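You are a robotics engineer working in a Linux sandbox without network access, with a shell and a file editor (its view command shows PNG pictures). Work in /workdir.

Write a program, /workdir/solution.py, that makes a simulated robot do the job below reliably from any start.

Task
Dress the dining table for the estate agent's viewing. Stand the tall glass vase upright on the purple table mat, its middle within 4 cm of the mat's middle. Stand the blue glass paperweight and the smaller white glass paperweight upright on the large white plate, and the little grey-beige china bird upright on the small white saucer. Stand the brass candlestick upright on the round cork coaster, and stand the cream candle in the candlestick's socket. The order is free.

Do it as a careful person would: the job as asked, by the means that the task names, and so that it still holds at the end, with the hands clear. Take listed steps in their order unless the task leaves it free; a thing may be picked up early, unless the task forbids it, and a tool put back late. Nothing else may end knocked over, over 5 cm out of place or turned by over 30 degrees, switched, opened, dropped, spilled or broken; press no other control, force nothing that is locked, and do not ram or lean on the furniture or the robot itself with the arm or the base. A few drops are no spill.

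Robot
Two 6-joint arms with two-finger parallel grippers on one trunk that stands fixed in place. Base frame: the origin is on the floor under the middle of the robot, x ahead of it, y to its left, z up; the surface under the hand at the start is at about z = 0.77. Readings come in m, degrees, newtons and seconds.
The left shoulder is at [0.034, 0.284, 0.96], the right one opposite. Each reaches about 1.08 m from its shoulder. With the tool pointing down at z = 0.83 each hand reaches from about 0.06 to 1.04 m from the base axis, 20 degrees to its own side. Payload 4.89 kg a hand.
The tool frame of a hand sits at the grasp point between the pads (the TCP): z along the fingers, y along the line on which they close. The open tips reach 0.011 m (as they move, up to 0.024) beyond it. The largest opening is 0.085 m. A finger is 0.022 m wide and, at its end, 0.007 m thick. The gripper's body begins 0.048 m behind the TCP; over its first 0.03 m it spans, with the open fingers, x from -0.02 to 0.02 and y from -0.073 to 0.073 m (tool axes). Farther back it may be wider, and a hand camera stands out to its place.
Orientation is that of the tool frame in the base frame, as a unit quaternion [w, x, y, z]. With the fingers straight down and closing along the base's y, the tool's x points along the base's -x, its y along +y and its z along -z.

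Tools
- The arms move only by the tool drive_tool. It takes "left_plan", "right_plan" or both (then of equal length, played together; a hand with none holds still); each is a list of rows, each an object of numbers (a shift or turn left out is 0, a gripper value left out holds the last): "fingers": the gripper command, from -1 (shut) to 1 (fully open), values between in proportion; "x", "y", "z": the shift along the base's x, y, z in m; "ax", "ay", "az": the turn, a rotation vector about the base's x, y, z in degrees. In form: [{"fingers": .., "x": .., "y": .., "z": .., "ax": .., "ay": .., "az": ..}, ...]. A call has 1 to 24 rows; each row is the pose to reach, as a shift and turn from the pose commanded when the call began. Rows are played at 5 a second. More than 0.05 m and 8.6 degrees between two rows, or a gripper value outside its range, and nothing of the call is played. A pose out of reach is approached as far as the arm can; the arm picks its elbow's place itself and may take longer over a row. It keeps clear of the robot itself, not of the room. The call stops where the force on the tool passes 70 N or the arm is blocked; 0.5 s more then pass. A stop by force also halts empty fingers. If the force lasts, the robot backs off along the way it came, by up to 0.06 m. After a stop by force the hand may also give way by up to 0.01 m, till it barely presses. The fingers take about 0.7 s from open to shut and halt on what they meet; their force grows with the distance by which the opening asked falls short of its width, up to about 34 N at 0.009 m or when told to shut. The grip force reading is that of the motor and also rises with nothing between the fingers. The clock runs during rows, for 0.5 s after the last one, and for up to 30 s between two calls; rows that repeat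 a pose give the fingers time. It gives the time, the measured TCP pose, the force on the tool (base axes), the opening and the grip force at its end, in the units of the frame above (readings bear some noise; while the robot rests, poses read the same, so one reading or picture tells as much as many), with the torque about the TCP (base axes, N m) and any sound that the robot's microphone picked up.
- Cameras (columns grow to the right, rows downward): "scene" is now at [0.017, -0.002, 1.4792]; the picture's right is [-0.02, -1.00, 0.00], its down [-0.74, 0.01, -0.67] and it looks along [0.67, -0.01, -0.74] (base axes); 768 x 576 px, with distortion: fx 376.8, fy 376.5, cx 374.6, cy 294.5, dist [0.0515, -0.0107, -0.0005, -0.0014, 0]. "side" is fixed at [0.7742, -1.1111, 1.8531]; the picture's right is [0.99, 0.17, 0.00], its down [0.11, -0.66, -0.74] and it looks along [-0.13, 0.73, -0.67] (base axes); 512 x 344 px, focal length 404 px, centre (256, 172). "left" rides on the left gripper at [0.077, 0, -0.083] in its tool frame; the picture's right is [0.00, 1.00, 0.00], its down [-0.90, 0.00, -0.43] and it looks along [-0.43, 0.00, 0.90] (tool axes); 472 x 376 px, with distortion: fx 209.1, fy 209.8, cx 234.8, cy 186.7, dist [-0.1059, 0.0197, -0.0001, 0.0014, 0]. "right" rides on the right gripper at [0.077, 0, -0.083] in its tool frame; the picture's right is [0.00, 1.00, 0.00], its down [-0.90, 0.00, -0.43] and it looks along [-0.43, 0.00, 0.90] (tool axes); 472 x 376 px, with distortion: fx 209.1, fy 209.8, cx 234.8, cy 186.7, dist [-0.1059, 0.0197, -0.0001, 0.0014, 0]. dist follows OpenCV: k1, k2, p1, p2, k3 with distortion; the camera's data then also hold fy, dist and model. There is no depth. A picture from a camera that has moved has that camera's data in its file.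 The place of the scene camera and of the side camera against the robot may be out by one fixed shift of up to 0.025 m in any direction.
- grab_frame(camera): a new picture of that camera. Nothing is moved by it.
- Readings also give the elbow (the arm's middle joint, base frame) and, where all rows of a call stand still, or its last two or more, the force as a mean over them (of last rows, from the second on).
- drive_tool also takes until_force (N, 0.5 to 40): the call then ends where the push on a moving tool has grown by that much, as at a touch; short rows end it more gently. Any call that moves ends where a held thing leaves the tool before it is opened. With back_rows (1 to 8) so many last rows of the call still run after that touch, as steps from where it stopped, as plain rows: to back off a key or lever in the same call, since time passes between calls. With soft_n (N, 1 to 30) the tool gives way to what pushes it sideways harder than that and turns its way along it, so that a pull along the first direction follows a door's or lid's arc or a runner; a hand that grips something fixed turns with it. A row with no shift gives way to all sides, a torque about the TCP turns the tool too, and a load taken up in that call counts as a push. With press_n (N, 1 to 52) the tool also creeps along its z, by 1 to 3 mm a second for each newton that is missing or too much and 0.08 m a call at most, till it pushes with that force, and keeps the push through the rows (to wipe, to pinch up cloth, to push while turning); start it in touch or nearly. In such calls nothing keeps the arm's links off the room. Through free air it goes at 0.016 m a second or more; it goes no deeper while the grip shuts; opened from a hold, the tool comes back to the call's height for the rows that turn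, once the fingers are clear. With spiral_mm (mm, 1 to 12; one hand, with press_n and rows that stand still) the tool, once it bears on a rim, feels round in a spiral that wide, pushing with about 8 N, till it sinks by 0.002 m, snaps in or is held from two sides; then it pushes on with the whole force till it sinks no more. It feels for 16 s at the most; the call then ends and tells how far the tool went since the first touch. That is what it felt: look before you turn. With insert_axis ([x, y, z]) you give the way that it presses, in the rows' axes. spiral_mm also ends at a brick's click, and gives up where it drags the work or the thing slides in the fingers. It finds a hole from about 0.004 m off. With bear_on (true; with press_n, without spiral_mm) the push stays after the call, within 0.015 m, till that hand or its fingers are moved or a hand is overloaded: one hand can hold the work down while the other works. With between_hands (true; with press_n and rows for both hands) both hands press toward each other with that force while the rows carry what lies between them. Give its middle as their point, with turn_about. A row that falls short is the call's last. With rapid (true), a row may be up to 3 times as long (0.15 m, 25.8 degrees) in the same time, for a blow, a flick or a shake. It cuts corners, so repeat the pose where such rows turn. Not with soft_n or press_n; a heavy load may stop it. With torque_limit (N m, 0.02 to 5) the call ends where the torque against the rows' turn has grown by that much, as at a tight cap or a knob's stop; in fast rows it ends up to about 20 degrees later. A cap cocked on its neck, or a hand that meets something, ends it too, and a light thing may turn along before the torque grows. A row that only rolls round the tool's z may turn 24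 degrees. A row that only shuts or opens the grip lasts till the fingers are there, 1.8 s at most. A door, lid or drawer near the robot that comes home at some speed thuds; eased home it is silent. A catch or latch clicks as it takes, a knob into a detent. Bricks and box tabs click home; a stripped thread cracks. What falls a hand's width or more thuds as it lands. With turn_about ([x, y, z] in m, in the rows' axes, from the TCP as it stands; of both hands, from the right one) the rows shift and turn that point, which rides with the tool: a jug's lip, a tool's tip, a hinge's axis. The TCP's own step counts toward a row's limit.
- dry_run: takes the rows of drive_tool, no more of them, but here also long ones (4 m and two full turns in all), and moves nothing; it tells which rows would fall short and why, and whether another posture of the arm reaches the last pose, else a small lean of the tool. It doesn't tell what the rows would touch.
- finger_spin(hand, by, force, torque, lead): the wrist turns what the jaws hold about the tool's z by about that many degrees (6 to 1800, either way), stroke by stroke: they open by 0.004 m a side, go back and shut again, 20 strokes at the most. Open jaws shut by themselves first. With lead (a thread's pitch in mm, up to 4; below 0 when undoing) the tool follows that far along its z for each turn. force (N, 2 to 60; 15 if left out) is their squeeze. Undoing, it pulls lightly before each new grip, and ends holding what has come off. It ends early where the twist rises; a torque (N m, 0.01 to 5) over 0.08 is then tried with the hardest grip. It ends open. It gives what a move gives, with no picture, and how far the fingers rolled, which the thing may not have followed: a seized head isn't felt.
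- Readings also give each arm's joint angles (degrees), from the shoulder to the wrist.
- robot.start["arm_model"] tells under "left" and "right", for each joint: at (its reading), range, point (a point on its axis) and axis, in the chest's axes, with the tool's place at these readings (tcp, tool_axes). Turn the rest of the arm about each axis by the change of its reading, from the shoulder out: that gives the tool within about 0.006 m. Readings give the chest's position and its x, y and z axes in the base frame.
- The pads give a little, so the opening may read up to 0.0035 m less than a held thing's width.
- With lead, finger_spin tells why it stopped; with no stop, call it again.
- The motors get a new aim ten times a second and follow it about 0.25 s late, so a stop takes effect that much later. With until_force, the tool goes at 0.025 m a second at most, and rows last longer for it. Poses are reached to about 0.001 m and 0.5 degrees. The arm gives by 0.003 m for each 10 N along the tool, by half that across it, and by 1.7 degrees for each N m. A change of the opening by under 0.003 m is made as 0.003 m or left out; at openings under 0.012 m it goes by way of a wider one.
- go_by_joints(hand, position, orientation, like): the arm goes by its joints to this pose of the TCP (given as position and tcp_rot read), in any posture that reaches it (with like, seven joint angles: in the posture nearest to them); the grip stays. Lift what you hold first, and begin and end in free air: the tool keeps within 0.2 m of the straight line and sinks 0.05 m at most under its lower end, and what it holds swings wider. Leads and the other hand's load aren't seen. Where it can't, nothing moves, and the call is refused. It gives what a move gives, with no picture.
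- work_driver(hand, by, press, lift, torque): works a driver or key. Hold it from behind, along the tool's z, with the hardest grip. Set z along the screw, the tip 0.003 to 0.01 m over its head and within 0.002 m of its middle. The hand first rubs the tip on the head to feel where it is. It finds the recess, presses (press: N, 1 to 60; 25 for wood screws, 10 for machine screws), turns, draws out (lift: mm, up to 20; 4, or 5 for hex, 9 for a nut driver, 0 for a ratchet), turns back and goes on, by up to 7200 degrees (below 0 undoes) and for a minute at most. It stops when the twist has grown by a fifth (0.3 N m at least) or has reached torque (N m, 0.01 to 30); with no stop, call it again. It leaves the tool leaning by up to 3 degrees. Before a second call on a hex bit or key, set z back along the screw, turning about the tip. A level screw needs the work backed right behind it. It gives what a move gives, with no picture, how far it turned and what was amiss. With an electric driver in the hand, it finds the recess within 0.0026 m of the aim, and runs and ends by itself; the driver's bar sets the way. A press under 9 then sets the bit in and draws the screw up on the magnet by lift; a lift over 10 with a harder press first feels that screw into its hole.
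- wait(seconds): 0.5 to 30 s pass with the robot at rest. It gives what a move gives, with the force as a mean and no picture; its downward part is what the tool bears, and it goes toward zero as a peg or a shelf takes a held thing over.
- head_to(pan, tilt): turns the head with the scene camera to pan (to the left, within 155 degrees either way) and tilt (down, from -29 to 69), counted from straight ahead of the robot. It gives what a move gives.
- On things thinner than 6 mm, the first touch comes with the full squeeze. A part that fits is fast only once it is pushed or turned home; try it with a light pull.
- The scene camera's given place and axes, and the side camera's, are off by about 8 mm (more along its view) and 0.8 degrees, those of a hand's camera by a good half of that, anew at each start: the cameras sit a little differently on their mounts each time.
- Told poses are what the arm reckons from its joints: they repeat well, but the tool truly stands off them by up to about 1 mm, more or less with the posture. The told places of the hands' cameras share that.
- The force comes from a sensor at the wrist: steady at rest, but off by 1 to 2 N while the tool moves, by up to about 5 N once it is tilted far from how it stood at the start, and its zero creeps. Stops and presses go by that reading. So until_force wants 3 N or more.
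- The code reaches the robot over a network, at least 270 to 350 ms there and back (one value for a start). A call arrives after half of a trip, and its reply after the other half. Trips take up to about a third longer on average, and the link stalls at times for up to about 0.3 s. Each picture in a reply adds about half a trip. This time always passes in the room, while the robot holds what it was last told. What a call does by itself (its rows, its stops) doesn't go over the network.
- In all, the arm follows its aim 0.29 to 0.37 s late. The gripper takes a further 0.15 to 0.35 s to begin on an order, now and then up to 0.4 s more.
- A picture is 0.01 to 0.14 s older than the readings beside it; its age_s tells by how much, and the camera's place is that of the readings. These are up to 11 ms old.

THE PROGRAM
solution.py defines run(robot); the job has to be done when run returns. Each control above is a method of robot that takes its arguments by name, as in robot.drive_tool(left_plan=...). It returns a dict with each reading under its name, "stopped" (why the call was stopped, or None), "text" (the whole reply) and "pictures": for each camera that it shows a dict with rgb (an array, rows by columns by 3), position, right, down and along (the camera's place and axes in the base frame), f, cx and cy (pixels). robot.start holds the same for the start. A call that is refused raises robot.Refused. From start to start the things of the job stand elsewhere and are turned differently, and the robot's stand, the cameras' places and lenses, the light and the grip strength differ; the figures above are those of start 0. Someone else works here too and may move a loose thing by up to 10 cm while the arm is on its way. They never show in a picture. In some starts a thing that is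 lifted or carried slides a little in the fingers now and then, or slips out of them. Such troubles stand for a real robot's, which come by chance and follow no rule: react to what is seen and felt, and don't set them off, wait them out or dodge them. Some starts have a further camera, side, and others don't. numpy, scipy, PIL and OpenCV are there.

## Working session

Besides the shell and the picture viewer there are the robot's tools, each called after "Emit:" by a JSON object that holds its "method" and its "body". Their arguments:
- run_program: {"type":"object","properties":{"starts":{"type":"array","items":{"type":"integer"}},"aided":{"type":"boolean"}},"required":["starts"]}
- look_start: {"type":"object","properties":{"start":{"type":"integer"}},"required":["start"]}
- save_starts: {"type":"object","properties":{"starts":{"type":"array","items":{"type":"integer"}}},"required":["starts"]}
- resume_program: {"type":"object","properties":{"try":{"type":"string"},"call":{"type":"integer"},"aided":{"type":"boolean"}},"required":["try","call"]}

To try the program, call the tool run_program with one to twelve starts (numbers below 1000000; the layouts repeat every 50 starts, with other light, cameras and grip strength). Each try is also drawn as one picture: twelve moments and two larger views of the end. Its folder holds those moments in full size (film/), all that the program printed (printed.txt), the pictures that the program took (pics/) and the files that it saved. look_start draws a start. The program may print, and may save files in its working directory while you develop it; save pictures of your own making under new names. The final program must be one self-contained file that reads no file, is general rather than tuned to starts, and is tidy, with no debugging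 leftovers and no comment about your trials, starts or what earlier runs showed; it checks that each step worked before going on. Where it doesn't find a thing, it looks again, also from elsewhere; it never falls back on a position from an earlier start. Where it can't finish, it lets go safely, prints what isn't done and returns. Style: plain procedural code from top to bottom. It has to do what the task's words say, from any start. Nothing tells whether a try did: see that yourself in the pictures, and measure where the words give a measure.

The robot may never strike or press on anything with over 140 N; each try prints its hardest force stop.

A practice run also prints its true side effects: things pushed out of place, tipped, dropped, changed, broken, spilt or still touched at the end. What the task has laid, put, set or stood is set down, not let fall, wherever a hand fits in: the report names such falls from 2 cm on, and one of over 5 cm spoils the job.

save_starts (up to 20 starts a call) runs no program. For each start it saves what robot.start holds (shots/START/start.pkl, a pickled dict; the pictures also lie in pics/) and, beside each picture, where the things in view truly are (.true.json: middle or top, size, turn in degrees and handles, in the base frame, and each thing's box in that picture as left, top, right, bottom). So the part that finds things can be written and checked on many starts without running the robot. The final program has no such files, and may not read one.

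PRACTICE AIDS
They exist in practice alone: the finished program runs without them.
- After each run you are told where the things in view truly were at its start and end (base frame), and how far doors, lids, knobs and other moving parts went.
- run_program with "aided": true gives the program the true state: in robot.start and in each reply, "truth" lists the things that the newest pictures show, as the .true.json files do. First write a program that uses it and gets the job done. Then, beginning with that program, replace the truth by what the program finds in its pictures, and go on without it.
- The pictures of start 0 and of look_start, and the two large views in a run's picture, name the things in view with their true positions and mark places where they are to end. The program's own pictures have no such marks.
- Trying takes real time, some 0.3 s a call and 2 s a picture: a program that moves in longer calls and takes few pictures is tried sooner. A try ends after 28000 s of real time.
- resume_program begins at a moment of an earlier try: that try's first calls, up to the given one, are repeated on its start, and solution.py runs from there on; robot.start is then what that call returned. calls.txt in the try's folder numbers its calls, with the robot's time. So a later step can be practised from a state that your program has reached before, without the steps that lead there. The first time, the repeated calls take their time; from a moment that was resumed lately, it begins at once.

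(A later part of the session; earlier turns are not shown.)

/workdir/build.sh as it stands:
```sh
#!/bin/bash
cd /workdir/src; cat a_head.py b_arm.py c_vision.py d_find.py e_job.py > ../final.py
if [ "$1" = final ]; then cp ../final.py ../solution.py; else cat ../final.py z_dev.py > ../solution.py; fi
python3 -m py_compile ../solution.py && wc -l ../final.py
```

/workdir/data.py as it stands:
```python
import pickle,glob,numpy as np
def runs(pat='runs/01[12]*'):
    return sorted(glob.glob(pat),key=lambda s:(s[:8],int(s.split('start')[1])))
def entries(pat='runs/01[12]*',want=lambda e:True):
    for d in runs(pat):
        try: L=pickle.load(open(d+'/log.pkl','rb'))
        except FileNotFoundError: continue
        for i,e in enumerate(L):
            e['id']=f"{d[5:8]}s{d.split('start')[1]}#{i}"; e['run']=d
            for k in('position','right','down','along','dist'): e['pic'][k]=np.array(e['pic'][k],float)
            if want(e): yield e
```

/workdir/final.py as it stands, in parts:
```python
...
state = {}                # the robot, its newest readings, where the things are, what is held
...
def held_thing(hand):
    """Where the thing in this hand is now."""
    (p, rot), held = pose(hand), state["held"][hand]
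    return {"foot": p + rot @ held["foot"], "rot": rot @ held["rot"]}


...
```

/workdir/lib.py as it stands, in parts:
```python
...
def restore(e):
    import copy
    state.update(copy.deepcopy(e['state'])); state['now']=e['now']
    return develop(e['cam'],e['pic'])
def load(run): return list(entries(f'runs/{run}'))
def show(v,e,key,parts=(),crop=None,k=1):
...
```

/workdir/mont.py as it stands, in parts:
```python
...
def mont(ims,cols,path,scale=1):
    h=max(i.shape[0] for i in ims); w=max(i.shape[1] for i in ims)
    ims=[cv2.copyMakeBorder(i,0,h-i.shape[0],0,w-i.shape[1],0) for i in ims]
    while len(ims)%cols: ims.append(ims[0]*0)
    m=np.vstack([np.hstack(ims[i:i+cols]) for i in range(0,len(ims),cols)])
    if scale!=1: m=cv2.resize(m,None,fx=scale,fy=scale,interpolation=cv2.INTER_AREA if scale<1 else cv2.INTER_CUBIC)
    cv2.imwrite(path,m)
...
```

```bash
cd /workdir && sed -n 331,600p src/e_job.py
```

```text
        middle, axis = middle_of("candle", candle), candle["rot"][:, 2]
        vote = sum(way * pointedness(view, middle + way * axis * CANDLE_LENGTH / 2, way * axis) for way in (1, -1))
        fits = candidates(view, "candle", middle, 0.02, (candle["yaw"] + (0 if vote > 0 else 180),))
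        if fits and abs(vote) > 0.4 and flat(middle - aimed_at) < 0.03:
            state["things"]["candle"] = fits[0]
            return
    raise Trouble("the candle's ends cannot be told apart")


def turn_candle_round():
    """Lay the candle on a free spot with its wick toward the robot, from where it can be stood up."""
    obstacles = np.r_[cylinders(skip=("candle",)),
                      [(*state["things"][name]["foot"][:2], radius + 0.03, SEAT)
                       for name, radius in SUPPORTS.items() if name in state["things"]]]
    wick_inward = turn(UP, 180) @ turn([0, 1, 0], 90)
    goals = []
    for x, y in product(state["edge"] + np.array([0.21, 0.25, 0.3]), np.arange(0.1, 0.65, 0.03)):
        line = np.array([x, y]) - np.linspace(0, CANDLE_LENGTH, 9)[:, None] * [1, 0]
        room = (np.linalg.norm(line[:, None] - obstacles[:, :2], axis=2) - obstacles[:, 2]).min()
        goals.append((room, {"foot": np.array([x, y, TABLE + CANDLE_RADIUS]), "rot": wick_inward}))
    goals = [goal for room, goal in sorted(goals, key=lambda item: -item[0])[:8] if room > 0.03]
    if not goals:
        raise Trouble("no free spot for the candle")
    hand, rot, goal = take("candle", lambda: goals)
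    carry(hand, goal["foot"] + 0.03 * UP, rot)
    set_down(hand, goal["foot"], rot)


def note_candle(hand, candle):
    p, rot = pose(hand)
    state["held"][hand].update(foot=rot.T @ (candle["foot"] - p), rot=rot.T @ candle["rot"])


def upright_axes(hand, rot):
    """The tool axes nearest to these in which the held candle is upright."""
    return Rotation.align_vectors([UP], [rot @ state["held"][hand]["rot"][:, 2]])[0].as_matrix() @ rot


def line_up(hand):
    """Hold the candle upright over the socket, by sight; returns where the socket is."""
    for _ in range(4):
        view = look(hand)
        top, candle = find_socket(view), fit_candle(view, held_thing(hand))
        if candle["score"] < LEAST_CANDLE_SCORE:
            raise Trouble("the candle is not to be seen in the hand")
        note_candle(hand, candle)
        if np.linalg.norm(candle["foot"] - top - SIGHT_GAP * UP) < 0.005 and lean_of(candle) < 1.5:
            break
        rot = upright_axes(hand, pose(hand)[1])
        go(hand, place_for(hand, top + SIGHT_GAP * UP, rot), rot, step=0.008)
        check_hold(hand)
    return top


def try_socket(hand, top):
    """Lower the candle's foot onto a point at the socket's mouth; returns how deep it has sunk."""
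    for _ in range(5):
        miss = top + 0.005 * UP - held_thing(hand)["foot"]
        if flat(miss) < 0.0004 and miss[2] > -0.003:
            break
        if shift([hand], miss, 0.004, until_force=4):
            break
    shift([hand], -0.034 * UP, 0.0015, until_force=4)
    check_hold(hand)
    candle = held_thing(hand)
    depth = top[2] - candle["foot"][2]
    if depth < INSERTED:
        # The foot rests on the rim, so its height is known, and with that how far along the line of sight it is.
        p, rot = pose(hand)
        sight = candle["foot"] - p - rot @ CAMERA_IN_HAND
        note_candle(hand, {**candle, "foot": candle["foot"] + np.clip(depth, -0.012, 0.004) * sight / sight[2]})
    return depth


def check_stick():
    if "coaster" in state["things"] and not in_place("stick"):
        raise Trouble("the candlestick has to be stood on the coaster first")


def stand_candle():
    check_stick()
    inspect_candle()
    park("right")
    if not plan_grasp("candle", "left", upright_goals("candle")):
        turn_candle_round()
        inspect_candle()
    hand, rot, _ = take("candle", lambda: upright_goals("candle"))
    glance(["scene"], "stick")
    rot = upright_axes(hand, rot)
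    carry(hand, goal_of("candle") + SIGHT_GAP * UP, rot)
    for k in range(20):
        top = line_up(hand)
        check_stick()
        depth = try_socket(hand, top + 0.0005 * np.sqrt(max(0, k - 1)) * heading(137.5 * k))
        if depth > INSERTED:
            break
        shift([hand], (max(depth, 0) + SIGHT_GAP) * UP, 0.006)
    else:
        raise Trouble("the candle does not go into the socket")
    push = min(25.0, 0.8 * state["now"][hand + "_gripper_force"])
    command("drive_tool", **{hand + "_plan": [{"z": 0.0}] * 12}, press_n=push, insert_axis=[0, 0, -1])
    release(hand)
    go(hand, pose(hand)[0] - 0.08 * pose(hand)[1][:, 2], step=0.015)
    candle = fit_candle(look(hand), state["things"]["candle"])
    if candle["score"] < LEAST_CANDLE_SCORE or lean_of(candle) > 8:
        raise Trouble("the candle does not stand upright in the socket")


# ---------------------------------------------------------------- the vase

def rim_pinch(foot, tilt, above=0.0):
    """Poses of both hands that pinch the vase's rim from either side."""
    return {hand: (foot + 0.0565 * heading(82 * side) + (VASE_HEIGHT - 0.009 + above) * UP, aim(-14 * side, tilt))
            for hand, side in SIDE.items()}


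def plan_vase():
    """The tilt of the hands that reaches the mat, and the rim's way there; the foot hangs a little ahead of the rim."""
    start, mat = state["things"]["vase"]["foot"], at_height(state["things"]["mat"]["foot"], SEAT)
    for tilt, short in ((43, 0.007), (46, 0.007), (46, 0.015), (49, 0.015), (52, 0.015), (52, 0.025), (56, 0.03)):
        goal = mat - [short, 0, 0]
        if all(posture(hand, p[None], rot[None])[0][0] > 0 for hand, (p, rot) in rim_pinch(goal, tilt, 0.015).items()):
            break
    obstacles = cylinders(skip=("vase",))
    across = np.cross(UP, unit(at_height(goal - start, 0) + 1e-9))
    shares = np.linspace(0, 1, max(2, int(flat(goal - start) / 0.045) + 1) + 1)[1:]
    best, best_room = None, 0.004
    for aside in (0, 0.02, -0.02, 0.04, -0.04, 0.07, -0.07, 0.1, -0.1):
        way = start + shares[:, None] * (goal - start) + aside * np.sin(np.pi * shares)[:, None] * across
        room = np.linalg.norm(way[:, None, :2] - obstacles[:, :2], axis=2) - obstacles[:, 2] - VASE_RADIUS
        if min(room.min(), 0.025) > best_room + 0.002:
            best, best_room = way, min(room.min(), 0.025)
    if best is None:
        raise Trouble("no clear way for the vase")
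    return tilt, best


def watch_vase():
    """Bring both hands' cameras above the vase and look where it stands."""
    foot = state["things"]["vase"]["foot"]
    goals = {hand: (at_height(foot, 1.21) + 0.14 * heading(180 - 45 * side), aim(-35 * side, 25))
             for hand, side in SIDE.items()}
    if go_both(goals, width=FULL_OPENING):
        raise Trouble("the hands were held up on their way to the vase")
    follow([look(hand) for hand in SIDE], "vase")


def level_vase(unloaded):
    """Raise the hand that bears less of the vase till both bear alike; False if one is losing its hold."""
    for _ in range(5):
        if min(map(opening, SIDE)) < 0.006:
            return False
        borne = {hand: unloaded[hand] - force(hand)[2] for hand in SIDE}
        light, heavy = sorted(SIDE, key=borne.get)
        if borne[heavy] - borne[light] < 7:
            return True
        shift([light], 0.004 * UP, 0.001)
    return False


def move_vase():
    for hand in SIDE:
        rise(hand, 1.18)
    watch_vase()
    glance(["scene", *SIDE], "mat")
    for _ in range(4):
        tilt, way = plan_vase()
        go_both(rim_pinch(state["things"]["vase"]["foot"], tilt, 0.06), width=0.03)
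        if follow([look(hand) for hand in SIDE], "vase") < 0.006:
            break
    else:
        raise Trouble("the vase does not stay where it is seen")
    vase = state["things"]["vase"]
    try:
        if go_both(rim_pinch(vase["foot"], tilt), step=0.005, until_force=5):
            raise Trouble("the fingers met the vase's rim")
        unloaded = {hand: force(hand)[2] for hand in SIDE}
        set_jaws(SIDE, 0)
        if not all(0.005 < opening(hand) < 0.016 for hand in SIDE):
            raise Trouble("the fingers did not close on the vase's rim")
        shift(SIDE, 0.028 * UP, 0.004)
        for stop in way:
            if not level_vase(unloaded):
                break
            before = pose("left")[0]
            held_up = shift(SIDE, at_height(stop - vase["foot"], 0), 0.008)
            vase["foot"] = vase["foot"] + at_height(pose("left")[0] - before, 0)
            if held_up:
                break
        else:
            level_vase(unloaded)
        for _ in range(2):
            shift(SIDE, -0.045 * UP, 0.002, until_force=9)
    finally:
        set_jaws(SIDE, 0.03)
        shift(SIDE, np.array([-0.03, 0, 0.06]), 0.012)
    watch_vase()
    glance(["scene", *SIDE], "mat")
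    go_both(lookout_poses(LOOKOUTS[0]))


# ---------------------------------------------------------------- the job

def let_go(hand):
    """Put back what the hand still holds, open it and lift it clear."""
    if hand in state["held"] and holding(hand):
        foot, rot = state["held"][hand]["origin"]
        try:
            shift([hand], 0.02 * UP, 0.008)
            park(opposite(hand))
            carry(hand, foot + 0.04 * UP, rot)
            set_down(hand, foot, rot)
        except Trouble:
            if holding(hand):
                go(hand, at_height(pose(hand)[0], place_for(hand, foot, rot)[2] - 0.03), step=0.004, until_force=4)
    if hand in state["held"]:
        name = state["held"][hand]["name"]
        release(hand)
        rise(hand, pose(hand)[0][2] + 0.09)
        del state["things"][name]
    rise(hand, TABLE + 0.25)


def attempt(step, *arguments):
    """Run a step; says what went wrong and returns False if it did not work."""
    try:
        step(*arguments)
        return True
    except (Trouble, state["robot"].Refused) as trouble:
        print("Trouble:", trouble)
        return False


def do_job(name):
    for needed in (name, JOBS[name]):
        if needed not in state["things"]:
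            raise Trouble(f"the {needed} has not been found")
    if name == "vase":
        move_vase()
    elif name == "candle":
        stand_candle()
    else:
        stand(name)


def run(robot):
    state.update(robot=robot, now=dict(robot.start), things={}, held={}, mounts={}, wood={})
    if not (attempt(get_ready) or attempt(get_ready)):
        print("Not done: the robot could not get ready, and nothing has been moved.")
        return
    attempt(survey)
    tries = dict.fromkeys(JOBS, 0)
    while todo := [name for name in JOBS if not in_place(name) and tries[name] < 6]:
        name = min(todo, key=lambda name: tries[name] // 3)
        tries[name] += 1
        if not attempt(do_job, name):
            for hand in SIDE:
                attempt(let_go, hand)
            attempt(survey)
        elif all(map(in_place, JOBS)):
            attempt(survey)
    for hand in SIDE:
        attempt(park, hand)
    for name in JOBS:
        if not in_place(name):
            print(f"Not done: the {name} does not stand on the {JOBS[name]}.")
```

```bash
cd /workdir && ./build.sh
```

```text
1485 ../final.py
```

Emit:
{"method": "run_program", "body": {"starts": [123,124,125,126,127,128,129,130,131,132,133,134], "aided": true}}

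```text
start 123: the program ran to its end; ended at 364 s after 209 calls; force stops 0; side effects: none; picture: runs/024_start123/film.png
truly, at the start (base frame, m): tall glass vase middle [0.721, -0.056, 0.939], turned -6.0 degrees; table mat middle [0.99, 0.01, 0.773], turned -90.0 degrees; glass paperweight middle [0.641, -0.331, 0.805], turned -120.0 degrees; dinner plate middle [0.85, -0.312, 0.782], turned -95.0 degrees; glass paperweight middle [0.592, -0.206, 0.793], turned 20.0 degrees; china bird middle [0.586, 0.011, 0.796], turned 52.0 degrees; saucer middle [0.97, 0.26, 0.78], turned -90.0 degrees; brass candlestick middle [0.82, 0.334, 0.84], turned -132.0 degrees; coaster middle [0.656, 0.14, 0.773], turned 119.0 degrees; dinner candle middle [0.623, 0.31, 0.78], turned -90.0 degrees; left candlestick's socket top [0.82, 0.334, 0.882], turned -132.0 degrees
truly, at the end (base frame, m): tall glass vase middle [0.991, 0.02, 0.945], turned -2.0 degrees; table mat middle [0.99, 0.01, 0.773], turned -90.0 degrees; glass paperweight middle [0.889, -0.306, 0.812], turned -109.0 degrees; dinner plate middle [0.85, -0.312, 0.782], turned -95.0 degrees; glass paperweight middle [0.804, -0.322, 0.799], turned 20.0 degrees; china bird middle [0.962, 0.261, 0.802], turned 2.0 degrees; saucer middle [0.97, 0.26, 0.78], turned -90.0 degrees; brass candlestick middle [0.655, 0.148, 0.845], turned -132.0 degrees; coaster middle [0.656, 0.14, 0.773], turned 119.0 degrees; dinner candle middle [0.655, 0.149, 0.988], turned 40.0 degrees; left candlestick's socket top [0.655, 0.148, 0.887], turned -132.0 degrees
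poke 2.4 poke -0.6 poke -0.2 poke -0.0 poke 21.4 real 880 robot 363.9

start 124: the program ran to its end; ended at 374 s after 220 calls; force stops 0; side effects: none; picture: runs/024_start124/film.png
truly, at the start (base frame, m): tall glass vase middle [0.665, -0.039, 0.939], turned 171.0 degrees; table mat middle [0.89, 0.01, 0.773], turned -90.0 degrees; glass paperweight middle [0.602, -0.579, 0.805], turned 174.0 degrees; dinner plate middle [0.78, -0.29, 0.782], turned -90.0 degrees; glass paperweight middle [0.519, -0.199, 0.793], turned -106.0 degrees; china bird middle [0.499, -0.067, 0.796], turned 133.0 degrees; saucer middle [0.858, 0.386, 0.78], turned -88.0 degrees; brass candlestick middle [0.697, 0.267, 0.84], turned 126.0 degrees; coaster middle [0.544, 0.203, 0.773], turned 114.0 degrees; dinner candle middle [0.523, 0.31, 0.78], turned -90.0 degrees; left candlestick's socket top [0.697, 0.267, 0.882], turned 126.0 degrees; salt shaker middle [0.6, 0.5, 0.814], turned -90.0 degrees
truly, at the end (base frame, m): tall glass vase middle [0.885, 0.01, 0.945], turned 173.0 degrees; table mat middle [0.89, 0.01, 0.773], turned -90.0 degrees; glass paperweight middle [0.82, -0.282, 0.812], turned 175.0 degrees; dinner plate middle [0.78, -0.29, 0.782], turned -90.0 degrees; glass paperweight middle [0.736, -0.302, 0.799], turned -95.0 degrees; china bird middle [0.869, 0.381, 0.802], turned 161.0 degrees; saucer middle [0.858, 0.386, 0.78], turned -88.0 degrees; brass candlestick middle [0.547, 0.205, 0.845], turned 126.0 degrees; coaster middle [0.545, 0.203, 0.773], turned 114.0 degrees; dinner candle middle [0.546, 0.207, 0.988], turned 61.0 degrees; left candlestick's socket top [0.547, 0.205, 0.887], turned 126.0 degrees; salt shaker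 middle [0.6, 0.5, 0.814], turned -90.0 degrees
poke -0.8 poke 0.6 poke -0.3 poke -0.4 poke 22.5 real 831 robot 374.1

start 125: the program ran to its end; ended at 552 s after 331 calls; force stops 0; side effects: none; picture: runs/024_start125/film.png
truly, at the start (base frame, m): tall glass vase middle [0.708, 0.031, 0.939], turned 10.0 degrees; table mat middle [0.94, 0.06, 0.773], turned -90.0 degrees; glass paperweight middle [0.61, -0.327, 0.805], turned -174.0 degrees; dinner plate middle [0.83, -0.24, 0.782], turned -90.0 degrees; glass paperweight middle [0.568, -0.164, 0.793], turned 41.0 degrees; china bird middle [0.558, -0.063, 0.796], turned -30.0 degrees; saucer middle [0.894, 0.321, 0.78], turned 96.0 degrees; brass candlestick middle [0.78, 0.489, 0.84], turned 141.0 degrees; coaster middle [0.608, 0.256, 0.773], turned -122.0 degrees; dinner candle middle [0.573, 0.36, 0.78], turned -90.0 degrees; left candlestick's socket top [0.78, 0.489, 0.882], turned 141.0 degrees; salt shaker middle [0.65, 0.55, 0.814], turned -90.0 degrees
truly, at the end (base frame, m): tall glass vase middle [0.934, 0.062, 0.945], turned 7.0 degrees; table mat middle [0.94, 0.06, 0.773], turned -90.0 degrees; glass paperweight middle [0.866, -0.231, 0.812], turned -178.0 degrees; dinner plate middle [0.83, -0.24, 0.782], turned -90.0 degrees; glass paperweight middle [0.782, -0.253, 0.799], turned -9.0 degrees; china bird middle [0.887, 0.325, 0.802], turned -22.0 degrees; saucer middle [0.894, 0.321, 0.78], turned 96.0 degrees; brass candlestick middle [0.607, 0.259, 0.845], turned 143.0 degrees; coaster middle [0.609, 0.256, 0.773], turned -122.0 degrees; dinner candle middle [0.608, 0.26, 0.987], turned 42.0 degrees; left candlestick's socket top [0.607, 0.259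, 0.887], turned 143.0 degrees; salt shaker middle [0.65, 0.55, 0.814], turned -90.0 degrees
STOP 108.5 do_job:blue stopped in row 5 (right hand): the held thing left the tool; the comma
Trouble: the blue has slipped out of the fingers
SLIDE 9 do_job:stick
Trouble: no coaster shows under the candlestick
Trouble: the coaster has not been found
Trouble: the coaster has not been found
poke -4.9 poke 0.4 poke -0.3 poke 0.3 poke 0.4 poke 21.4 Trouble: the coaster has not been found
Trouble: the coaster has not been found
Trouble: the coaster has not been found
Not done: the stick does not stand on the coaster.
real 1149 robot 551.7

start 126: the program ran to its end; ended at 340 s after 200 calls; force stops 0; side effects: none; picture: runs/024_start126/film.png
truly, at the start (base frame, m): tall glass vase middle [0.677, -0.05, 0.939], turned 73.0 degrees; table mat middle [0.89, 0.01, 0.773], turned -90.0 degrees; glass paperweight middle [0.55, -0.561, 0.805], turned 84.0 degrees; dinner plate middle [0.782, -0.42, 0.782], turned -96.0 degrees; glass paperweight middle [0.503, -0.148, 0.793], turned -76.0 degrees; china bird middle [0.51, -0.276, 0.796], turned 167.0 degrees; saucer middle [0.795, 0.364, 0.78], turned -44.0 degrees; brass candlestick middle [0.707, 0.104, 0.84], turned 74.0 degrees; coaster middle [0.514, 0.073, 0.773], turned -105.0 degrees; dinner candle middle [0.523, 0.31, 0.78], turned -90.0 degrees; left candlestick's socket top [0.707, 0.104, 0.882], turned 74.0 degrees
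truly, at the end (base frame, m): tall glass vase middle [0.888, 0.01, 0.945], turned 71.0 degrees; table mat middle [0.89, 0.01, 0.773], turned -90.0 degrees; glass paperweight middle [0.819, -0.421, 0.812], turned 84.0 degrees; dinner plate middle [0.782, -0.42, 0.782], turned -96.0 degrees; glass paperweight middle [0.732, -0.422, 0.799], turned -36.0 degrees; china bird middle [0.806, 0.362, 0.802], turned 171.0 degrees; saucer middle [0.795, 0.364, 0.78], turned -44.0 degrees; brass candlestick middle [0.514, 0.073, 0.845], turned 74.0 degrees; coaster middle [0.515, 0.073, 0.773], turned -105.0 degrees; dinner candle middle [0.514, 0.073, 0.988], turned 61.0 degrees; left candlestick's socket top [0.514, 0.073, 0.887], turned 74.0 degrees; salt shaker middle [0.6, 0.5, 0.814], turned -90.0 degrees
poke 2.1 poke -0.4 poke -0.3 poke 21.9 real 782 robot 339.5

start 127: the program ran to its end; ended at 350 s after 201 calls; force stops 0; side effects: none; picture: runs/024_start127/film.png
truly, at the start (base frame, m): tall glass vase middle [0.75, 0.06, 0.939], turned -90.0 degrees; table mat middle [0.94, 0.06, 0.773], turned -90.0 degrees; glass paperweight middle [0.56, -0.444, 0.805], turned -135.0 degrees; dinner plate middle [0.828, -0.294, 0.782], turned -1.0 degrees; glass paperweight middle [0.628, -0.067, 0.793], turned -4.0 degrees; china bird middle [0.63, 0.038, 0.796], turned -28.0 degrees; saucer middle [0.881, 0.459, 0.78], turned -175.0 degrees; brass candlestick middle [0.892, 0.267, 0.84], turned -89.0 degrees; coaster middle [0.574, 0.223, 0.773], turned 144.0 degrees; dinner candle middle [0.573, 0.36, 0.78], turned -90.0 degrees; left candlestick's socket top [0.892, 0.267, 0.882], turned -89.0 degrees
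truly, at the end (base frame, m): tall glass vase middle [0.931, 0.063, 0.945], turned -90.0 degrees; table mat middle [0.94, 0.06, 0.773], turned -90.0 degrees; glass paperweight middle [0.866, -0.286, 0.812], turned -135.0 degrees; dinner plate middle [0.828, -0.294, 0.782], turned -1.0 degrees; glass paperweight middle [0.781, -0.303, 0.799], turned -54.0 degrees; china bird middle [0.874, 0.462, 0.802], turned -18.0 degrees; saucer middle [0.881, 0.459, 0.78], turned -175.0 degrees; brass candlestick middle [0.574, 0.23, 0.845], turned -89.0 degrees; coaster middle [0.575, 0.223, 0.773], turned 144.0 degrees; dinner candle middle [0.573, 0.23, 0.988], turned 46.0 degrees; left candlestick's socket top [0.574, 0.23, 0.887], turned -89.0 degrees; salt shaker middle [0.65, 0.55, 0.814], turned -90.0 degrees
poke 1.7 poke -0.2 poke 21.4 real 846 robot 349.4

start 128: the program ran to its end; ended at 350 s after 210 calls; force stops 0; side effects: none; picture: runs/024_start128/film.png
truly, at the start (base frame, m): tall glass vase middle [0.794, -0.052, 0.939], turned 74.0 degrees; table mat middle [0.99, 0.01, 0.773], turned -90.0 degrees; glass paperweight middle [0.745, -0.529, 0.805], turned 118.0 degrees; dinner plate middle [0.88, -0.29, 0.782], turned -90.0 degrees; glass paperweight middle [0.663, -0.227, 0.793], turned 59.0 degrees; china bird middle [0.607, -0.042, 0.796], turned 75.0 degrees; saucer middle [0.902, 0.395, 0.78], turned 139.0 degrees; brass candlestick middle [0.614, 0.236, 0.84], turned 95.0 degrees; coaster middle [0.622, 0.101, 0.773], turned -64.0 degrees; dinner candle middle [0.623, 0.31, 0.78], turned -90.0 degrees; left candlestick's socket top [0.614, 0.236, 0.882], turned 95.0 degrees
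truly, at the end (base frame, m): tall glass vase middle [0.991, 0.008, 0.945], turned 69.0 degrees; table mat middle [0.99, 0.01, 0.773], turned -90.0 degrees; glass paperweight middle [0.917, -0.284, 0.812], turned 118.0 degrees; dinner plate middle [0.88, -0.29, 0.782], turned -90.0 degrees; glass paperweight middle [0.831, -0.301, 0.799], turned 59.0 degrees; china bird middle [0.896, 0.388, 0.802], turned 53.0 degrees; saucer middle [0.902, 0.395, 0.78], turned 139.0 degrees; brass candlestick middle [0.623, 0.102, 0.845], turned 95.0 degrees; coaster middle [0.622, 0.101, 0.773], turned -64.0 degrees; dinner candle middle [0.623, 0.102, 0.988], turned 41.0 degrees; left candlestick's socket top [0.623, 0.102, 0.887], turned 95.0 degrees
poke 1.4 poke -0.0 poke -0.1 poke 0.4 poke 20.9 real 767 robot 350.2

start 129: the program ran to its end; ended at 365 s after 209 calls; force stops 0; side effects: none; picture: runs/024_start129/film.png
truly, at the start (base frame, m): tall glass vase middle [0.75, 0.01, 0.939], turned -90.0 degrees; table mat middle [0.94, 0.01, 0.773], turned -90.0 degrees; glass paperweight middle [0.636, -0.404, 0.805], turned -168.0 degrees; dinner plate middle [0.83, -0.29, 0.782], turned -90.0 degrees; glass paperweight middle [0.566, -0.247, 0.793], turned -99.0 degrees; china bird middle [0.553, -0.062, 0.796], turned 8.0 degrees; saucer middle [0.904, 0.31, 0.78], turned -176.0 degrees; brass candlestick middle [0.754, 0.155, 0.84], turned 138.0 degrees; coaster middle [0.596, 0.099, 0.773], turned -21.0 degrees; dinner candle middle [0.573, 0.31, 0.78], turned -90.0 degrees; left candlestick's socket top [0.754, 0.155, 0.882], turned 138.0 degrees
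truly, at the end (base frame, m): tall glass vase middle [0.938, 0.008, 0.945], turned -81.0 degrees; table mat middle [0.94, 0.01, 0.773], turned -90.0 degrees; glass paperweight middle [0.867, -0.284, 0.812], turned -168.0 degrees; dinner plate middle [0.83, -0.29, 0.782], turned -90.0 degrees; glass paperweight middle [0.783, -0.301, 0.799], turned -89.0 degrees; china bird middle [0.895, 0.311, 0.802], turned 3.0 degrees; saucer middle [0.904, 0.31, 0.78], turned -176.0 degrees; brass candlestick middle [0.592, 0.107, 0.845], turned 138.0 degrees; coaster middle [0.596, 0.099, 0.773], turned -21.0 degrees; dinner candle middle [0.591, 0.109, 0.988], turned 42.0 degrees; left candlestick's socket top [0.592, 0.108, 0.887], turned 138.0 degrees; salt shaker middle [0.65, 0.5, 0.814], turned -90.0 degrees
poke 22.9 real 810 robot 364.5

start 130: the program ran to its end; ended at 381 s after 231 calls; force stops 0; side effects: none; picture: runs/024_start130/film.png
truly, at the start (base frame, m): tall glass vase middle [0.788, -0.064, 0.939], turned 76.0 degrees; table mat middle [0.99, 0.01, 0.773], turned -90.0 degrees; glass paperweight middle [0.629, -0.297, 0.805], turned -113.0 degrees; dinner plate middle [0.864, -0.446, 0.782], turned -174.0 degrees; glass paperweight middle [0.881, -0.225, 0.793], turned -165.0 degrees; china bird middle [0.627, -0.09, 0.796], turned -146.0 degrees; saucer middle [0.885, 0.405, 0.78], turned 27.0 degrees; brass candlestick middle [0.836, 0.234, 0.84], turned 102.0 degrees; coaster middle [0.699, 0.175, 0.773], turned 141.0 degrees; dinner candle middle [0.623, 0.31, 0.78], turned -90.0 degrees; left candlestick's socket top [0.836, 0.234, 0.882], turned 102.0 degrees; salt shaker middle [0.7, 0.5, 0.814], turned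 -90.0 degrees
truly, at the end (base frame, m): tall glass vase middle [0.993, 0.007, 0.945], turned 75.0 degrees; table mat middle [0.99, 0.01, 0.773], turned -90.0 degrees; glass paperweight middle [0.903, -0.447, 0.812], turned -113.0 degrees; dinner plate middle [0.864, -0.446, 0.782], turned -174.0 degrees; glass paperweight middle [0.815, -0.449, 0.799], turned -172.0 degrees; china bird middle [0.894, 0.406, 0.802], turned -170.0 degrees; saucer middle [0.885, 0.405, 0.78], turned 27.0 degrees; brass candlestick middle [0.701, 0.177, 0.845], turned 102.0 degrees; coaster middle [0.7, 0.175, 0.773], turned 141.0 degrees; dinner candle middle [0.7, 0.178, 0.988], turned 42.0 degrees; left candlestick's socket top [0.701, 0.177, 0.887], turned 102.0 degrees
replan bird poke 0.1 poke 21.7 real 931 robot 380.5

start 131: the program ran to its end; ended at 329 s after 188 calls; force stops 0; side effects: none; picture: runs/024_start131/film.png
truly, at the start (base frame, m): tall glass vase middle [0.75, 0.06, 0.939], turned -90.0 degrees; table mat middle [0.94, 0.06, 0.773], turned -90.0 degrees; glass paperweight middle [0.639, -0.389, 0.805], turned 99.0 degrees; dinner plate middle [0.85, -0.287, 0.782], turned -180.0 degrees; glass paperweight middle [0.688, -0.09, 0.793], turned -82.0 degrees; china bird middle [0.552, -0.158, 0.796], turned 84.0 degrees; saucer middle [0.864, 0.45, 0.78], turned -151.0 degrees; brass candlestick middle [0.704, 0.262, 0.84], turned -166.0 degrees; coaster middle [0.592, 0.056, 0.773], turned -119.0 degrees; dinner candle middle [0.573, 0.36, 0.78], turned -90.0 degrees; left candlestick's socket top [0.704, 0.262, 0.882], turned -166.0 degrees
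truly, at the end (base frame, m): tall glass vase middle [0.931, 0.061, 0.945], turned -89.0 degrees; table mat middle [0.94, 0.06, 0.773], turned -90.0 degrees; glass paperweight middle [0.887, -0.28, 0.812], turned 99.0 degrees; dinner plate middle [0.85, -0.287, 0.782], turned -180.0 degrees; glass paperweight middle [0.802, -0.297, 0.799], turned -81.0 degrees; china bird middle [0.87, 0.442, 0.802], turned 131.0 degrees; saucer middle [0.864, 0.45, 0.78], turned -151.0 degrees; brass candlestick middle [0.593, 0.058, 0.845], turned -166.0 degrees; coaster middle [0.593, 0.056, 0.773], turned -119.0 degrees; dinner candle middle [0.592, 0.059, 0.988], turned 41.0 degrees; left candlestick's socket top [0.593, 0.058, 0.887], turned -166.0 degrees; salt shaker middle [0.65, 0.55, 0.814], turned -90.0 degrees
poke 22.4 real 715 robot 329.1

start 132: the program ran to its end; ended at 383 s after 227 calls; force stops 0; side effects: none; picture: runs/024_start132/film.png
truly, at the start (base frame, m): tall glass vase middle [0.722, -0.027, 0.939], turned -149.0 degrees; table mat middle [0.94, 0.01, 0.773], turned -90.0 degrees; glass paperweight middle [0.58, -0.301, 0.805], turned -94.0 degrees; dinner plate middle [0.83, -0.29, 0.782], turned -90.0 degrees; glass paperweight middle [0.591, -0.152, 0.793], turned 98.0 degrees; china bird middle [0.552, -0.053, 0.796], turned 148.0 degrees; saucer middle [0.879, 0.402, 0.78], turned 143.0 degrees; brass candlestick middle [0.748, 0.157, 0.84], turned -95.0 degrees; coaster middle [0.559, 0.146, 0.773], turned 87.0 degrees; dinner candle middle [0.573, 0.31, 0.78], turned -90.0 degrees; left candlestick's socket top [0.748, 0.157, 0.882], turned -95.0 degrees; salt shaker middle [0.65, 0.5, 0.814], turned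 -90.0 degrees
truly, at the end (base frame, m): tall glass vase middle [0.956, 0.015, 0.945], turned -149.0 degrees; table mat middle [0.94, 0.01, 0.773], turned -90.0 degrees; glass paperweight middle [0.869, -0.282, 0.812], turned -84.0 degrees; dinner plate middle [0.83, -0.29, 0.782], turned -90.0 degrees; glass paperweight middle [0.786, -0.3, 0.799], turned 138.0 degrees; china bird middle [0.887, 0.4, 0.802], turned 170.0 degrees; saucer middle [0.879, 0.402, 0.78], turned 143.0 degrees; brass candlestick middle [0.561, 0.151, 0.845], turned -95.0 degrees; coaster middle [0.56, 0.146, 0.773], turned 87.0 degrees; dinner candle middle [0.559, 0.151, 0.988], turned 40.0 degrees; left candlestick's socket top [0.561, 0.151, 0.887], turned -95.0 degrees; salt shaker middle [0.65, 0.5, 0.814], turned -90.0 degrees
SLIDE 28 do_job:blue
poke -0.4 poke 0.4 poke 0.1 poke -0.5 poke 22.2 real 856 robot 382.6

start 133: the program ran to its end; ended at 372 s after 208 calls; force stops 0; side effects: none; picture: runs/024_start133/film.png
truly, at the start (base frame, m): tall glass vase middle [0.75, 0.01, 0.939], turned -90.0 degrees; table mat middle [0.94, 0.01, 0.773], turned -90.0 degrees; glass paperweight middle [0.591, -0.419, 0.805], turned -130.0 degrees; dinner plate middle [0.825, -0.332, 0.782], turned 169.0 degrees; glass paperweight middle [0.635, -0.078, 0.793], turned -44.0 degrees; china bird middle [0.544, -0.265, 0.796], turned 93.0 degrees; saucer middle [0.883, 0.354, 0.78], turned -109.0 degrees; brass candlestick middle [0.747, 0.134, 0.84], turned 91.0 degrees; coaster middle [0.598, 0.062, 0.773], turned -163.0 degrees; dinner candle middle [0.573, 0.31, 0.78], turned -90.0 degrees; left candlestick's socket top [0.747, 0.134, 0.882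], turned 91.0 degrees
truly, at the end (base frame, m): tall glass vase middle [0.939, 0.009, 0.945], turned -90.0 degrees; table mat middle [0.94, 0.01, 0.773], turned -90.0 degrees; glass paperweight middle [0.868, -0.328, 0.812], turned -149.0 degrees; dinner plate middle [0.826, -0.332, 0.782], turned 169.0 degrees; glass paperweight middle [0.783, -0.337, 0.799], turned -43.0 degrees; china bird middle [0.893, 0.353, 0.802], turned 180.0 degrees; saucer middle [0.883, 0.354, 0.78], turned -109.0 degrees; brass candlestick middle [0.599, 0.064, 0.845], turned 91.0 degrees; coaster middle [0.598, 0.062, 0.773], turned -163.0 degrees; dinner candle middle [0.598, 0.064, 0.988], turned 41.0 degrees; left candlestick's socket top [0.599, 0.064, 0.887], turned 91.0 degrees; salt shaker middle [0.65, 0.5, 0.814], turned -90.0 degrees
STOP 115.8 do_job:blue stopped in row 1 (right hand): the held thing left the tool; the comma
Trouble: the blue has slipped out of the fingers
replan bird poke 22.5 real 820 robot 372.0

start 134: the program ran to its end; ended at 332 s after 193 calls; force stops 0; side effects: none; picture: runs/024_start134/film.png
truly, at the start (base frame, m): tall glass vase middle [0.732, 0.044, 0.939], turned 2.0 degrees; table mat middle [0.94, 0.01, 0.773], turned -90.0 degrees; glass paperweight middle [0.76, -0.224, 0.805], turned -140.0 degrees; dinner plate middle [0.824, -0.473, 0.782], turned 180.0 degrees; glass paperweight middle [0.589, -0.227, 0.793], turned -124.0 degrees; china bird middle [0.549, -0.08, 0.796], turned 20.0 degrees; saucer middle [0.909, 0.415, 0.78], turned -91.0 degrees; brass candlestick middle [0.753, 0.313, 0.84], turned 29.0 degrees; coaster middle [0.581, 0.082, 0.773], turned -117.0 degrees; dinner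 candle middle [0.573, 0.31, 0.78], turned -90.0 degrees; left candlestick's socket top [0.753, 0.313, 0.882], turned 29.0 degrees; salt shaker middle [0.65, 0.5, 0.814], turned -90.0 degrees
truly, at the end (base frame, m): tall glass vase middle [0.934, 0.008, 0.945], turned 0.0 degrees; table mat middle [0.94, 0.01, 0.773], turned -90.0 degrees; glass paperweight middle [0.867, -0.476, 0.812], turned -140.0 degrees; dinner plate middle [0.824, -0.473, 0.782], turned 180.0 degrees; glass paperweight middle [0.779, -0.472, 0.799], turned -124.0 degrees; china bird middle [0.901, 0.413, 0.802], turned 10.0 degrees; saucer middle [0.909, 0.415, 0.78], turned -91.0 degrees; brass candlestick middle [0.583, 0.083, 0.845], turned 29.0 degrees; coaster middle [0.582, 0.082, 0.773], turned -117.0 degrees; dinner candle middle [0.582, 0.085, 0.988], turned 44.0 degrees; left candlestick's socket top [0.583, 0.083, 0.887], turned 29.0 degrees; salt shaker middle [0.65, 0.5, 0.814], turned -90.0 degrees
replan bird poke 22.5 real 822 robot 332.0
```

```bash
cd /workdir && grep -n -B25 -A12 "cork_shows" runs/024_start125/trace.txt | cut -c1-220; cat mont.py lib.py
```

```text
285-   pic 76 left
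286-   = make_up_for_slide left 0.0000 
287-271.3 l12 [0.7339, 0.362, 0.9633] F[0.5, 0.1, -3.1] w0.0276  stick[0.734, 0.362, 0.894] y143 t0 f0.824
288-   pic 77 left
289-   = make_up_for_slide left 0.0000 
290-273.2 l2 [0.7181, 0.34, 0.9652] F[0.3, 0.2, -3.4] w0.0276  stick[0.717, 0.34, 0.892] y143 t1 f0.821
291-   pic 78 left
292-275.1 l2 [0.7181, 0.3391, 0.9744] F[0.1, 0.0, -3.8] w0.0276  stick[0.717, 0.339, 0.901] y144 t1 f0.831
293-   = make_up_for_slide left 0.0090 
294-278.4 l12 [0.6074, 0.2595, 0.9532] F[0.0, 0.1, -2.9] w0.0276  stick[0.607, 0.259, 0.88] y144 t1 f0.809
295->> do_job:stick/glance
296-   pic 79 left
297-   pic 80 scene
298-   = follow coaster 0.0010 <[0.6075, 0.2601, 0.77] y0 s0.43 ax[0.0, 0.0, 1.0]>
299-   = glance coaster 0.0010 
300-281.0 l1 [0.6075, 0.2605, 0.9534] F[0.1, -0.1, -3.2] w0.0276 
301->> do_job:stick/set_down
302-   pic 81 left
303-   = make_up_for_slide left 0.0000 
304-283.6 l6 [0.6077, 0.2603, 0.9305] F[-0.3, 0.4, -3.3] w0.0276  stick[0.607, 0.26, 0.857] y144 t1 f0.787
305-286.5 l23 [0.6077, 0.2595, 0.9194] F[0.1, 0.1, -2.5] w0.0276 row 10 (left hand): the force on the tool changed stick[0.607, 0.259, 0.846] y143 t1 f0.776
306-288.1 l1 [0.6077, 0.2595, 0.9194] F[-0.1, 0.2, 0.3] w0.0605  stick[0.606, 0.259, 0.845] y144 t0 f0.776
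307-289.8 l4 [0.6069, 0.2598, 0.9989] F[-0.1, -0.4, -0.1] w0.0605 
308-   pic 82 left
309-   = follow stick 0.0015 <[0.6059, 0.2594, 0.776] y0 s0.79 ax[0.0, 0.0, 1.0]>
310:   = cork_shows False 
311-   ! do_job no coaster shows under the candlestick
312->> let_go
313-291.8 l2 [0.6075, 0.2596, 1.0207] F[-0.2, 0.2, -0.3] w0.0605 
314->> let_go
315->> survey
316-293.9 l6 [0.4994, 0.3602, 1.1997] F[0.9, 0.0, -0.3] w0.0852 
317-295.9 r5 [0.4995, -0.3591, 1.2005] F[0.1, -0.9, 0.3] w0.0847 
318-   pic 83 scene
319-   pic 84 left
320-   pic 85 right
321-   = take_stock None 
322-   plate <[0.8289, -0.2396, 0.77] y0 s0.99 ax[0.0, 0.0, 1.0]>
import sys,pickle,cv2,numpy as np,glob
def mont(ims,cols,path,scale=1):
    h=max(i.shape[0] for i in ims); w=max(i.shape[1] for i in ims)
    ims=[cv2.copyMakeBorder(i,0,h-i.shape[0],0,w-i.shape[1],0) for i in ims]
    while len(ims)%cols: ims.append(ims[0]*0)
    m=np.vstack([np.hstack(ims[i:i+cols]) for i in range(0,len(ims),cols)])
    if scale!=1: m=cv2.resize(m,None,fx=scale,fy=scale,interpolation=cv2.INTER_AREA if scale<1 else cv2.INTER_CUBIC)
    cv2.imwrite(path,m)
def lab(im,t):
    im=np.ascontiguousarray(im); cv2.putText(im,t,(4,14),0,0.5,(0,255,0),1); return im
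if __name__=='__main__':
    L=pickle.load(open(glob.glob(f'runs/{sys.argv[1]}*/log.pkl')[0],'rb'))
    keys=sys.argv[3:]
    ims=[lab(e['pic']['rgb'][:,:,::-1].copy(),f"{i} {e['cam']} {e['tag']}") for i,e in enumerate(L) if any(k==str(i) or (not k.isdigit() and k in e['cam']+' '+e['tag']) for k in keys)]
    mont(ims,int(sys.argv[2]),'viz/a.png')
import numpy as np,cv2,time
exec(''.join(open('/workdir/src/'+f).read() for f in('a_head.py','b_arm.py','c_vision.py','d_find.py','e_job.py')),globals())
from data import *
from mont import mont,lab
def reset(): state.update(things={},held={},mounts={},wood={},edge=0.4)
def setup(e): state['now']=e['now']
def logs(pat):
    cur=[]
    for e in entries(pat):
        if cur and cur[0]['run']!=e['run']: yield cur; cur=[]
        cur.append(e)
    if cur: yield cur
def draw(im,view,parts,col=(0,255,0),k=1):
    pts,_=outline(view,parts,200)
    for q in project(view,pts): cv2.circle(im,tuple(((q+.5)*k).astype(int)),0 if k<2 else 1,col,-1)
reset()

def calib(L):
    reset()
    for h in SIDE:
        es=[e for e in L if e['cam']==h and e['tag'] in('park','overview','lookout')][:2]
        setup(es[-1]); calibrate_hand(h,[e['pic'] for e in es])
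def shape_of(n,t):
    c=np.array(t['centre']); foot=at_height(c,t['foot_top_z'][0])
    if n=='candle':
        parts=[(p-[0,0,.097])@turn([0,1,0],90).T+[0,0,CANDLE_RADIUS] for p in SHAPES[n]]
        return parts,at_height(c,TABLE),t['yaw']-90
    if n=='bird': foot=foot+.009*heading(t['yaw'])
    return SHAPES[n],foot,{'bird':t['yaw'],'mat':t['yaw']+90}.get(n,0)

NAMES={'vase':'vase','mat':'mat','plate':'plate','bird':'bird','saucer':'saucer','candlestick':'stick','coaster':'coaster','candle':'candle','shaker':'salt'}
def named(ts):
    T={}
    for t in ts:
        n=t['name']; n=('blue' if t['size'][0]>0.07 else 'white') if n=='glass paperweight' else NAMES.get(n.split()[-1])
        if n: T[n]=t
    return T
def shots(cam,rng=range(60)):
    import json
    for s in rng:
        S=pickle.load(open(f'shots/{s}/start.pkl','rb'))
        pic=S['pictures'][cam]
        for k in('position','right','down','along','dist'):
            if k in pic: pic[k]=np.array(pic[k],float)
        yield dict(id=f'shot{s}',cam=cam,pic=pic,now=S,tag='start',truth=named(json.load(open(f'shots/{s}/pics/000_{cam}.true.json'))['things']))

def truth_thing(n,t):
    c=np.array(t['centre'])
    if n=='candle' and t['tilt']>45:
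        y=t['yaw']-90; return dict(foot=at_height(c-.097*heading(y),TABLE+CANDLE_RADIUS),rot=turn(UP,y)@turn([0,1,0],90),yaw=y)
    foot=at_height(c,t['foot_top_z'][0]); y={'bird':t['yaw'],'mat':t['yaw']+90}.get(n,0)
    if n=='bird': foot=foot+.009*heading(y)
    return dict(foot=foot,rot=turn(UP,y),yaw=y)
def view_of(e): setup(e); return develop(e['cam'],e['pic'])
def restore(e):
    import copy
    state.update(copy.deepcopy(e['state'])); state['now']=e['now']
    return develop(e['cam'],e['pic'])
def load(run): return list(entries(f'runs/{run}'))
def show(v,e,key,parts=(),crop=None,k=1):
    im=e['pic']['rgb'][:,:,::-1].copy()
    m=cv2.cvtColor((np.clip(v['share'][key],0,1)*255).astype(np.uint8),cv2.COLOR_GRAY2BGR); m[...,1]=m[...,1]*(.4+.6*v['seen']); m[...,2]=np.maximum(m[...,2],(1-v['seen'])*120)
    out=[]
    for I in(im,m):
        if k!=1: I=cv2.resize(I,None,fx=k,fy=k,interpolation=cv2.INTER_CUBIC)
        for p,c in zip(parts,((0,255,0),(0,255,255),(255,255,0))): draw(I,v,p,c,k)
        if crop is not None: I=cv2.getRectSubPix(I,(472,376),tuple(map(float,project(v,crop)*k)))
        out.append(lab(I,e['id']+' '+e['tag'][-22:]))
    return out
```

```bash
cd /workdir && sed -n 315,400p runs/024_start125/trace.txt | cut -c1-200; cat > t40.py <<'E'
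from lib import *
L=load('024_start125')
ims=[]
for i in (79,82,84):
    e=L[i]; v=restore(e)
    st=state['things'].get('stick') or held_thing('left')
    ims+=show(v,e,'cork',(),crop=np.array([.607,.259,.78]),k=3)
mont(ims,2,'viz/a.png')
E
python3 t40.py
```

```text
>> survey
293.9 l6 [0.4994, 0.3602, 1.1997] F[0.9, 0.0, -0.3] w0.0852 
295.9 r5 [0.4995, -0.3591, 1.2005] F[0.1, -0.9, 0.3] w0.0847 
   pic 83 scene
   pic 84 left
   pic 85 right
   = take_stock None 
   plate <[0.8289, -0.2396, 0.77] y0 s0.99 ax[0.0, 0.0, 1.0]>
    saucer <[0.8947, 0.3215, 0.77] y0 s0.99 ax[0.0, 0.0, 1.0]>
    vase <[0.9333, 0.0624, 0.776] y0 s0.70 ax[0.0, 0.0, 1.0]>
    mat <[0.9394, 0.0617, 0.77] y-1 s0.94 ax[0.0, 0.0, 1.0]>
    candle <[0.669, 0.3641, 0.7805] y179 s0.92 ax[-1.0, 0.0091, 0.0]>
    salt <[0.6517, 0.5537, 0.77] y0 s0.84 ax[0.0, 0.0, 1.0]>
    blue <[0.8637, -0.2294, 0.776] y0 s0.62 ax[0.0, 0.0, 1.0]>
    white <[0.7827, -0.2536, 0.776] y0 s0.74 ax[0.0, 0.0, 1.0]>
    bird <[0.8964, 0.3212, 0.776] y-22 s0.69 ax[0.0, 0.0, 1.0]>
    stick <[0.6059, 0.2594, 0.776] y0 s0.79 ax[0.0, 0.0, 1.0]>

300.8 l6 [0.6404, 0.2, 1.2388] F[0.1, -0.1, 0.2] w0.0852 
303.8 r6 [0.64, -0.2005, 1.2404] F[-0.2, -0.6, 0.0] w0.0847 
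   pic 86 scene
   pic 87 left
   pic 88 right
   = take_stock None 
   plate <[0.8289, -0.2396, 0.77] y0 s0.99 ax[0.0, 0.0, 1.0]>
    saucer <[0.8947, 0.3215, 0.77] y0 s0.99 ax[0.0, 0.0, 1.0]>
    vase <[0.9333, 0.0624, 0.776] y0 s0.70 ax[0.0, 0.0, 1.0]>
    mat <[0.9394, 0.0617, 0.77] y-1 s0.94 ax[0.0, 0.0, 1.0]>
    candle <[0.669, 0.3641, 0.7805] y179 s0.92 ax[-1.0, 0.0091, 0.0]>
    salt <[0.6517, 0.5537, 0.77] y0 s0.84 ax[0.0, 0.0, 1.0]>
    blue <[0.8637, -0.2294, 0.776] y0 s0.62 ax[0.0, 0.0, 1.0]>
    white <[0.7827, -0.2536, 0.776] y0 s0.74 ax[0.0, 0.0, 1.0]>
    bird <[0.8964, 0.3212, 0.776] y-22 s0.69 ax[0.0, 0.0, 1.0]>
    stick <[0.6059, 0.2594, 0.776] y0 s0.79 ax[0.0, 0.0, 1.0]>

309.3 l10 [0.6596, 0.5597, 1.1611] F[0.2, -0.6, -0.1] w0.0852 
312.2 r10 [0.6597, -0.56, 1.1605] F[0.2, -0.9, -0.1] w0.0847 
   pic 89 scene
   pic 90 left
   pic 91 right
   = take_stock None 
   plate <[0.8289, -0.2396, 0.77] y0 s0.99 ax[0.0, 0.0, 1.0]>
    saucer <[0.8947, 0.3215, 0.77] y0 s0.99 ax[0.0, 0.0, 1.0]>
    vase <[0.9333, 0.0624, 0.776] y0 s0.70 ax[0.0, 0.0, 1.0]>
    mat <[0.9394, 0.0617, 0.77] y-1 s0.94 ax[0.0, 0.0, 1.0]>
    candle <[0.669, 0.3641, 0.7805] y179 s0.92 ax[-1.0, 0.0091, 0.0]>
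    salt <[0.6517, 0.5537, 0.77] y0 s0.84 ax[0.0, 0.0, 1.0]>
    blue <[0.8637, -0.2294, 0.776] y0 s0.62 ax[0.0, 0.0, 1.0]>
    white <[0.7827, -0.2536, 0.776] y0 s0.74 ax[0.0, 0.0, 1.0]>
    bird <[0.8964, 0.3212, 0.776] y-22 s0.69 ax[0.0, 0.0, 1.0]>
    stick <[0.6059, 0.2594, 0.776] y0 s0.79 ax[0.0, 0.0, 1.0]>

>> do_job:stick
   ! do_job the coaster has not been found
>> let_go
>> let_go
>> survey
317.2 r7 [0.4998, -0.3598, 1.1993] F[0.3, -1.5, -0.3] w0.0847 
319.7 l7 [0.4995, 0.3601, 1.1997] F[0.3, 0.0, 0.0] w0.0852 
   pic 92 scene
   pic 93 left
   pic 94 right
   = take_stock None 
   plate <[0.8289, -0.2396, 0.77] y0 s0.99 ax[0.0, 0.0, 1.0]>
    saucer <[0.8947, 0.3215, 0.77] y0 s0.99 ax[0.0, 0.0, 1.0]>
    vase <[0.9333, 0.0624, 0.776] y0 s0.70 ax[0.0, 0.0, 1.0]>
    mat <[0.9394, 0.0617, 0.77] y-1 s0.94 ax[0.0, 0.0, 1.0]>
    candle <[0.669, 0.3641, 0.7805] y179 s0.92 ax[-1.0, 0.0091, 0.0]>
    salt <[0.6517, 0.5537, 0.77] y0 s0.84 ax[0.0, 0.0, 1.0]>
    blue <[0.8637, -0.2294, 0.776] y0 s0.62 ax[0.0, 0.0, 1.0]>
    white <[0.7827, -0.2536, 0.776] y0 s0.74 ax[0.0, 0.0, 1.0]>
    bird <[0.8964, 0.3212, 0.776] y-22 s0.69 ax[0.0, 0.0, 1.0]>
    stick <[0.6059, 0.2594, 0.776] y0 s0.79 ax[0.0, 0.0, 1.0]>

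324.6 r6 [0.6406, -0.1995, 1.2403] F[0.2, -0.5, -0.2] w0.0847 
327.6 l6 [0.6397, 0.199, 1.2415] F[0.5, 0.0, 0.1] w0.0852 
   pic 95 scene
   pic 96 left
   pic 97 right
   = take_stock None 
   plate <[0.8289, -0.2396, 0.77] y0 s0.99 ax[0.0, 0.0, 1.0]>
    saucer <[0.8947, 0.3215, 0.77] y0 s0.99 ax[0.0, 0.0, 1.0]>
    vase <[0.9333, 0.0624, 0.776] y0 s0.70 ax[0.0, 0.0, 1.0]>
    mat <[0.9394, 0.0617, 0.77] y-1 s0.94 ax[0.0, 0.0, 1.0]>
    candle <[0.669, 0.3641, 0.7805] y179 s0.92 ax[-1.0, 0.0091, 0.0]>
    salt <[0.6517, 0.5537, 0.77] y0 s0.84 ax[0.0, 0.0, 1.0]>
```

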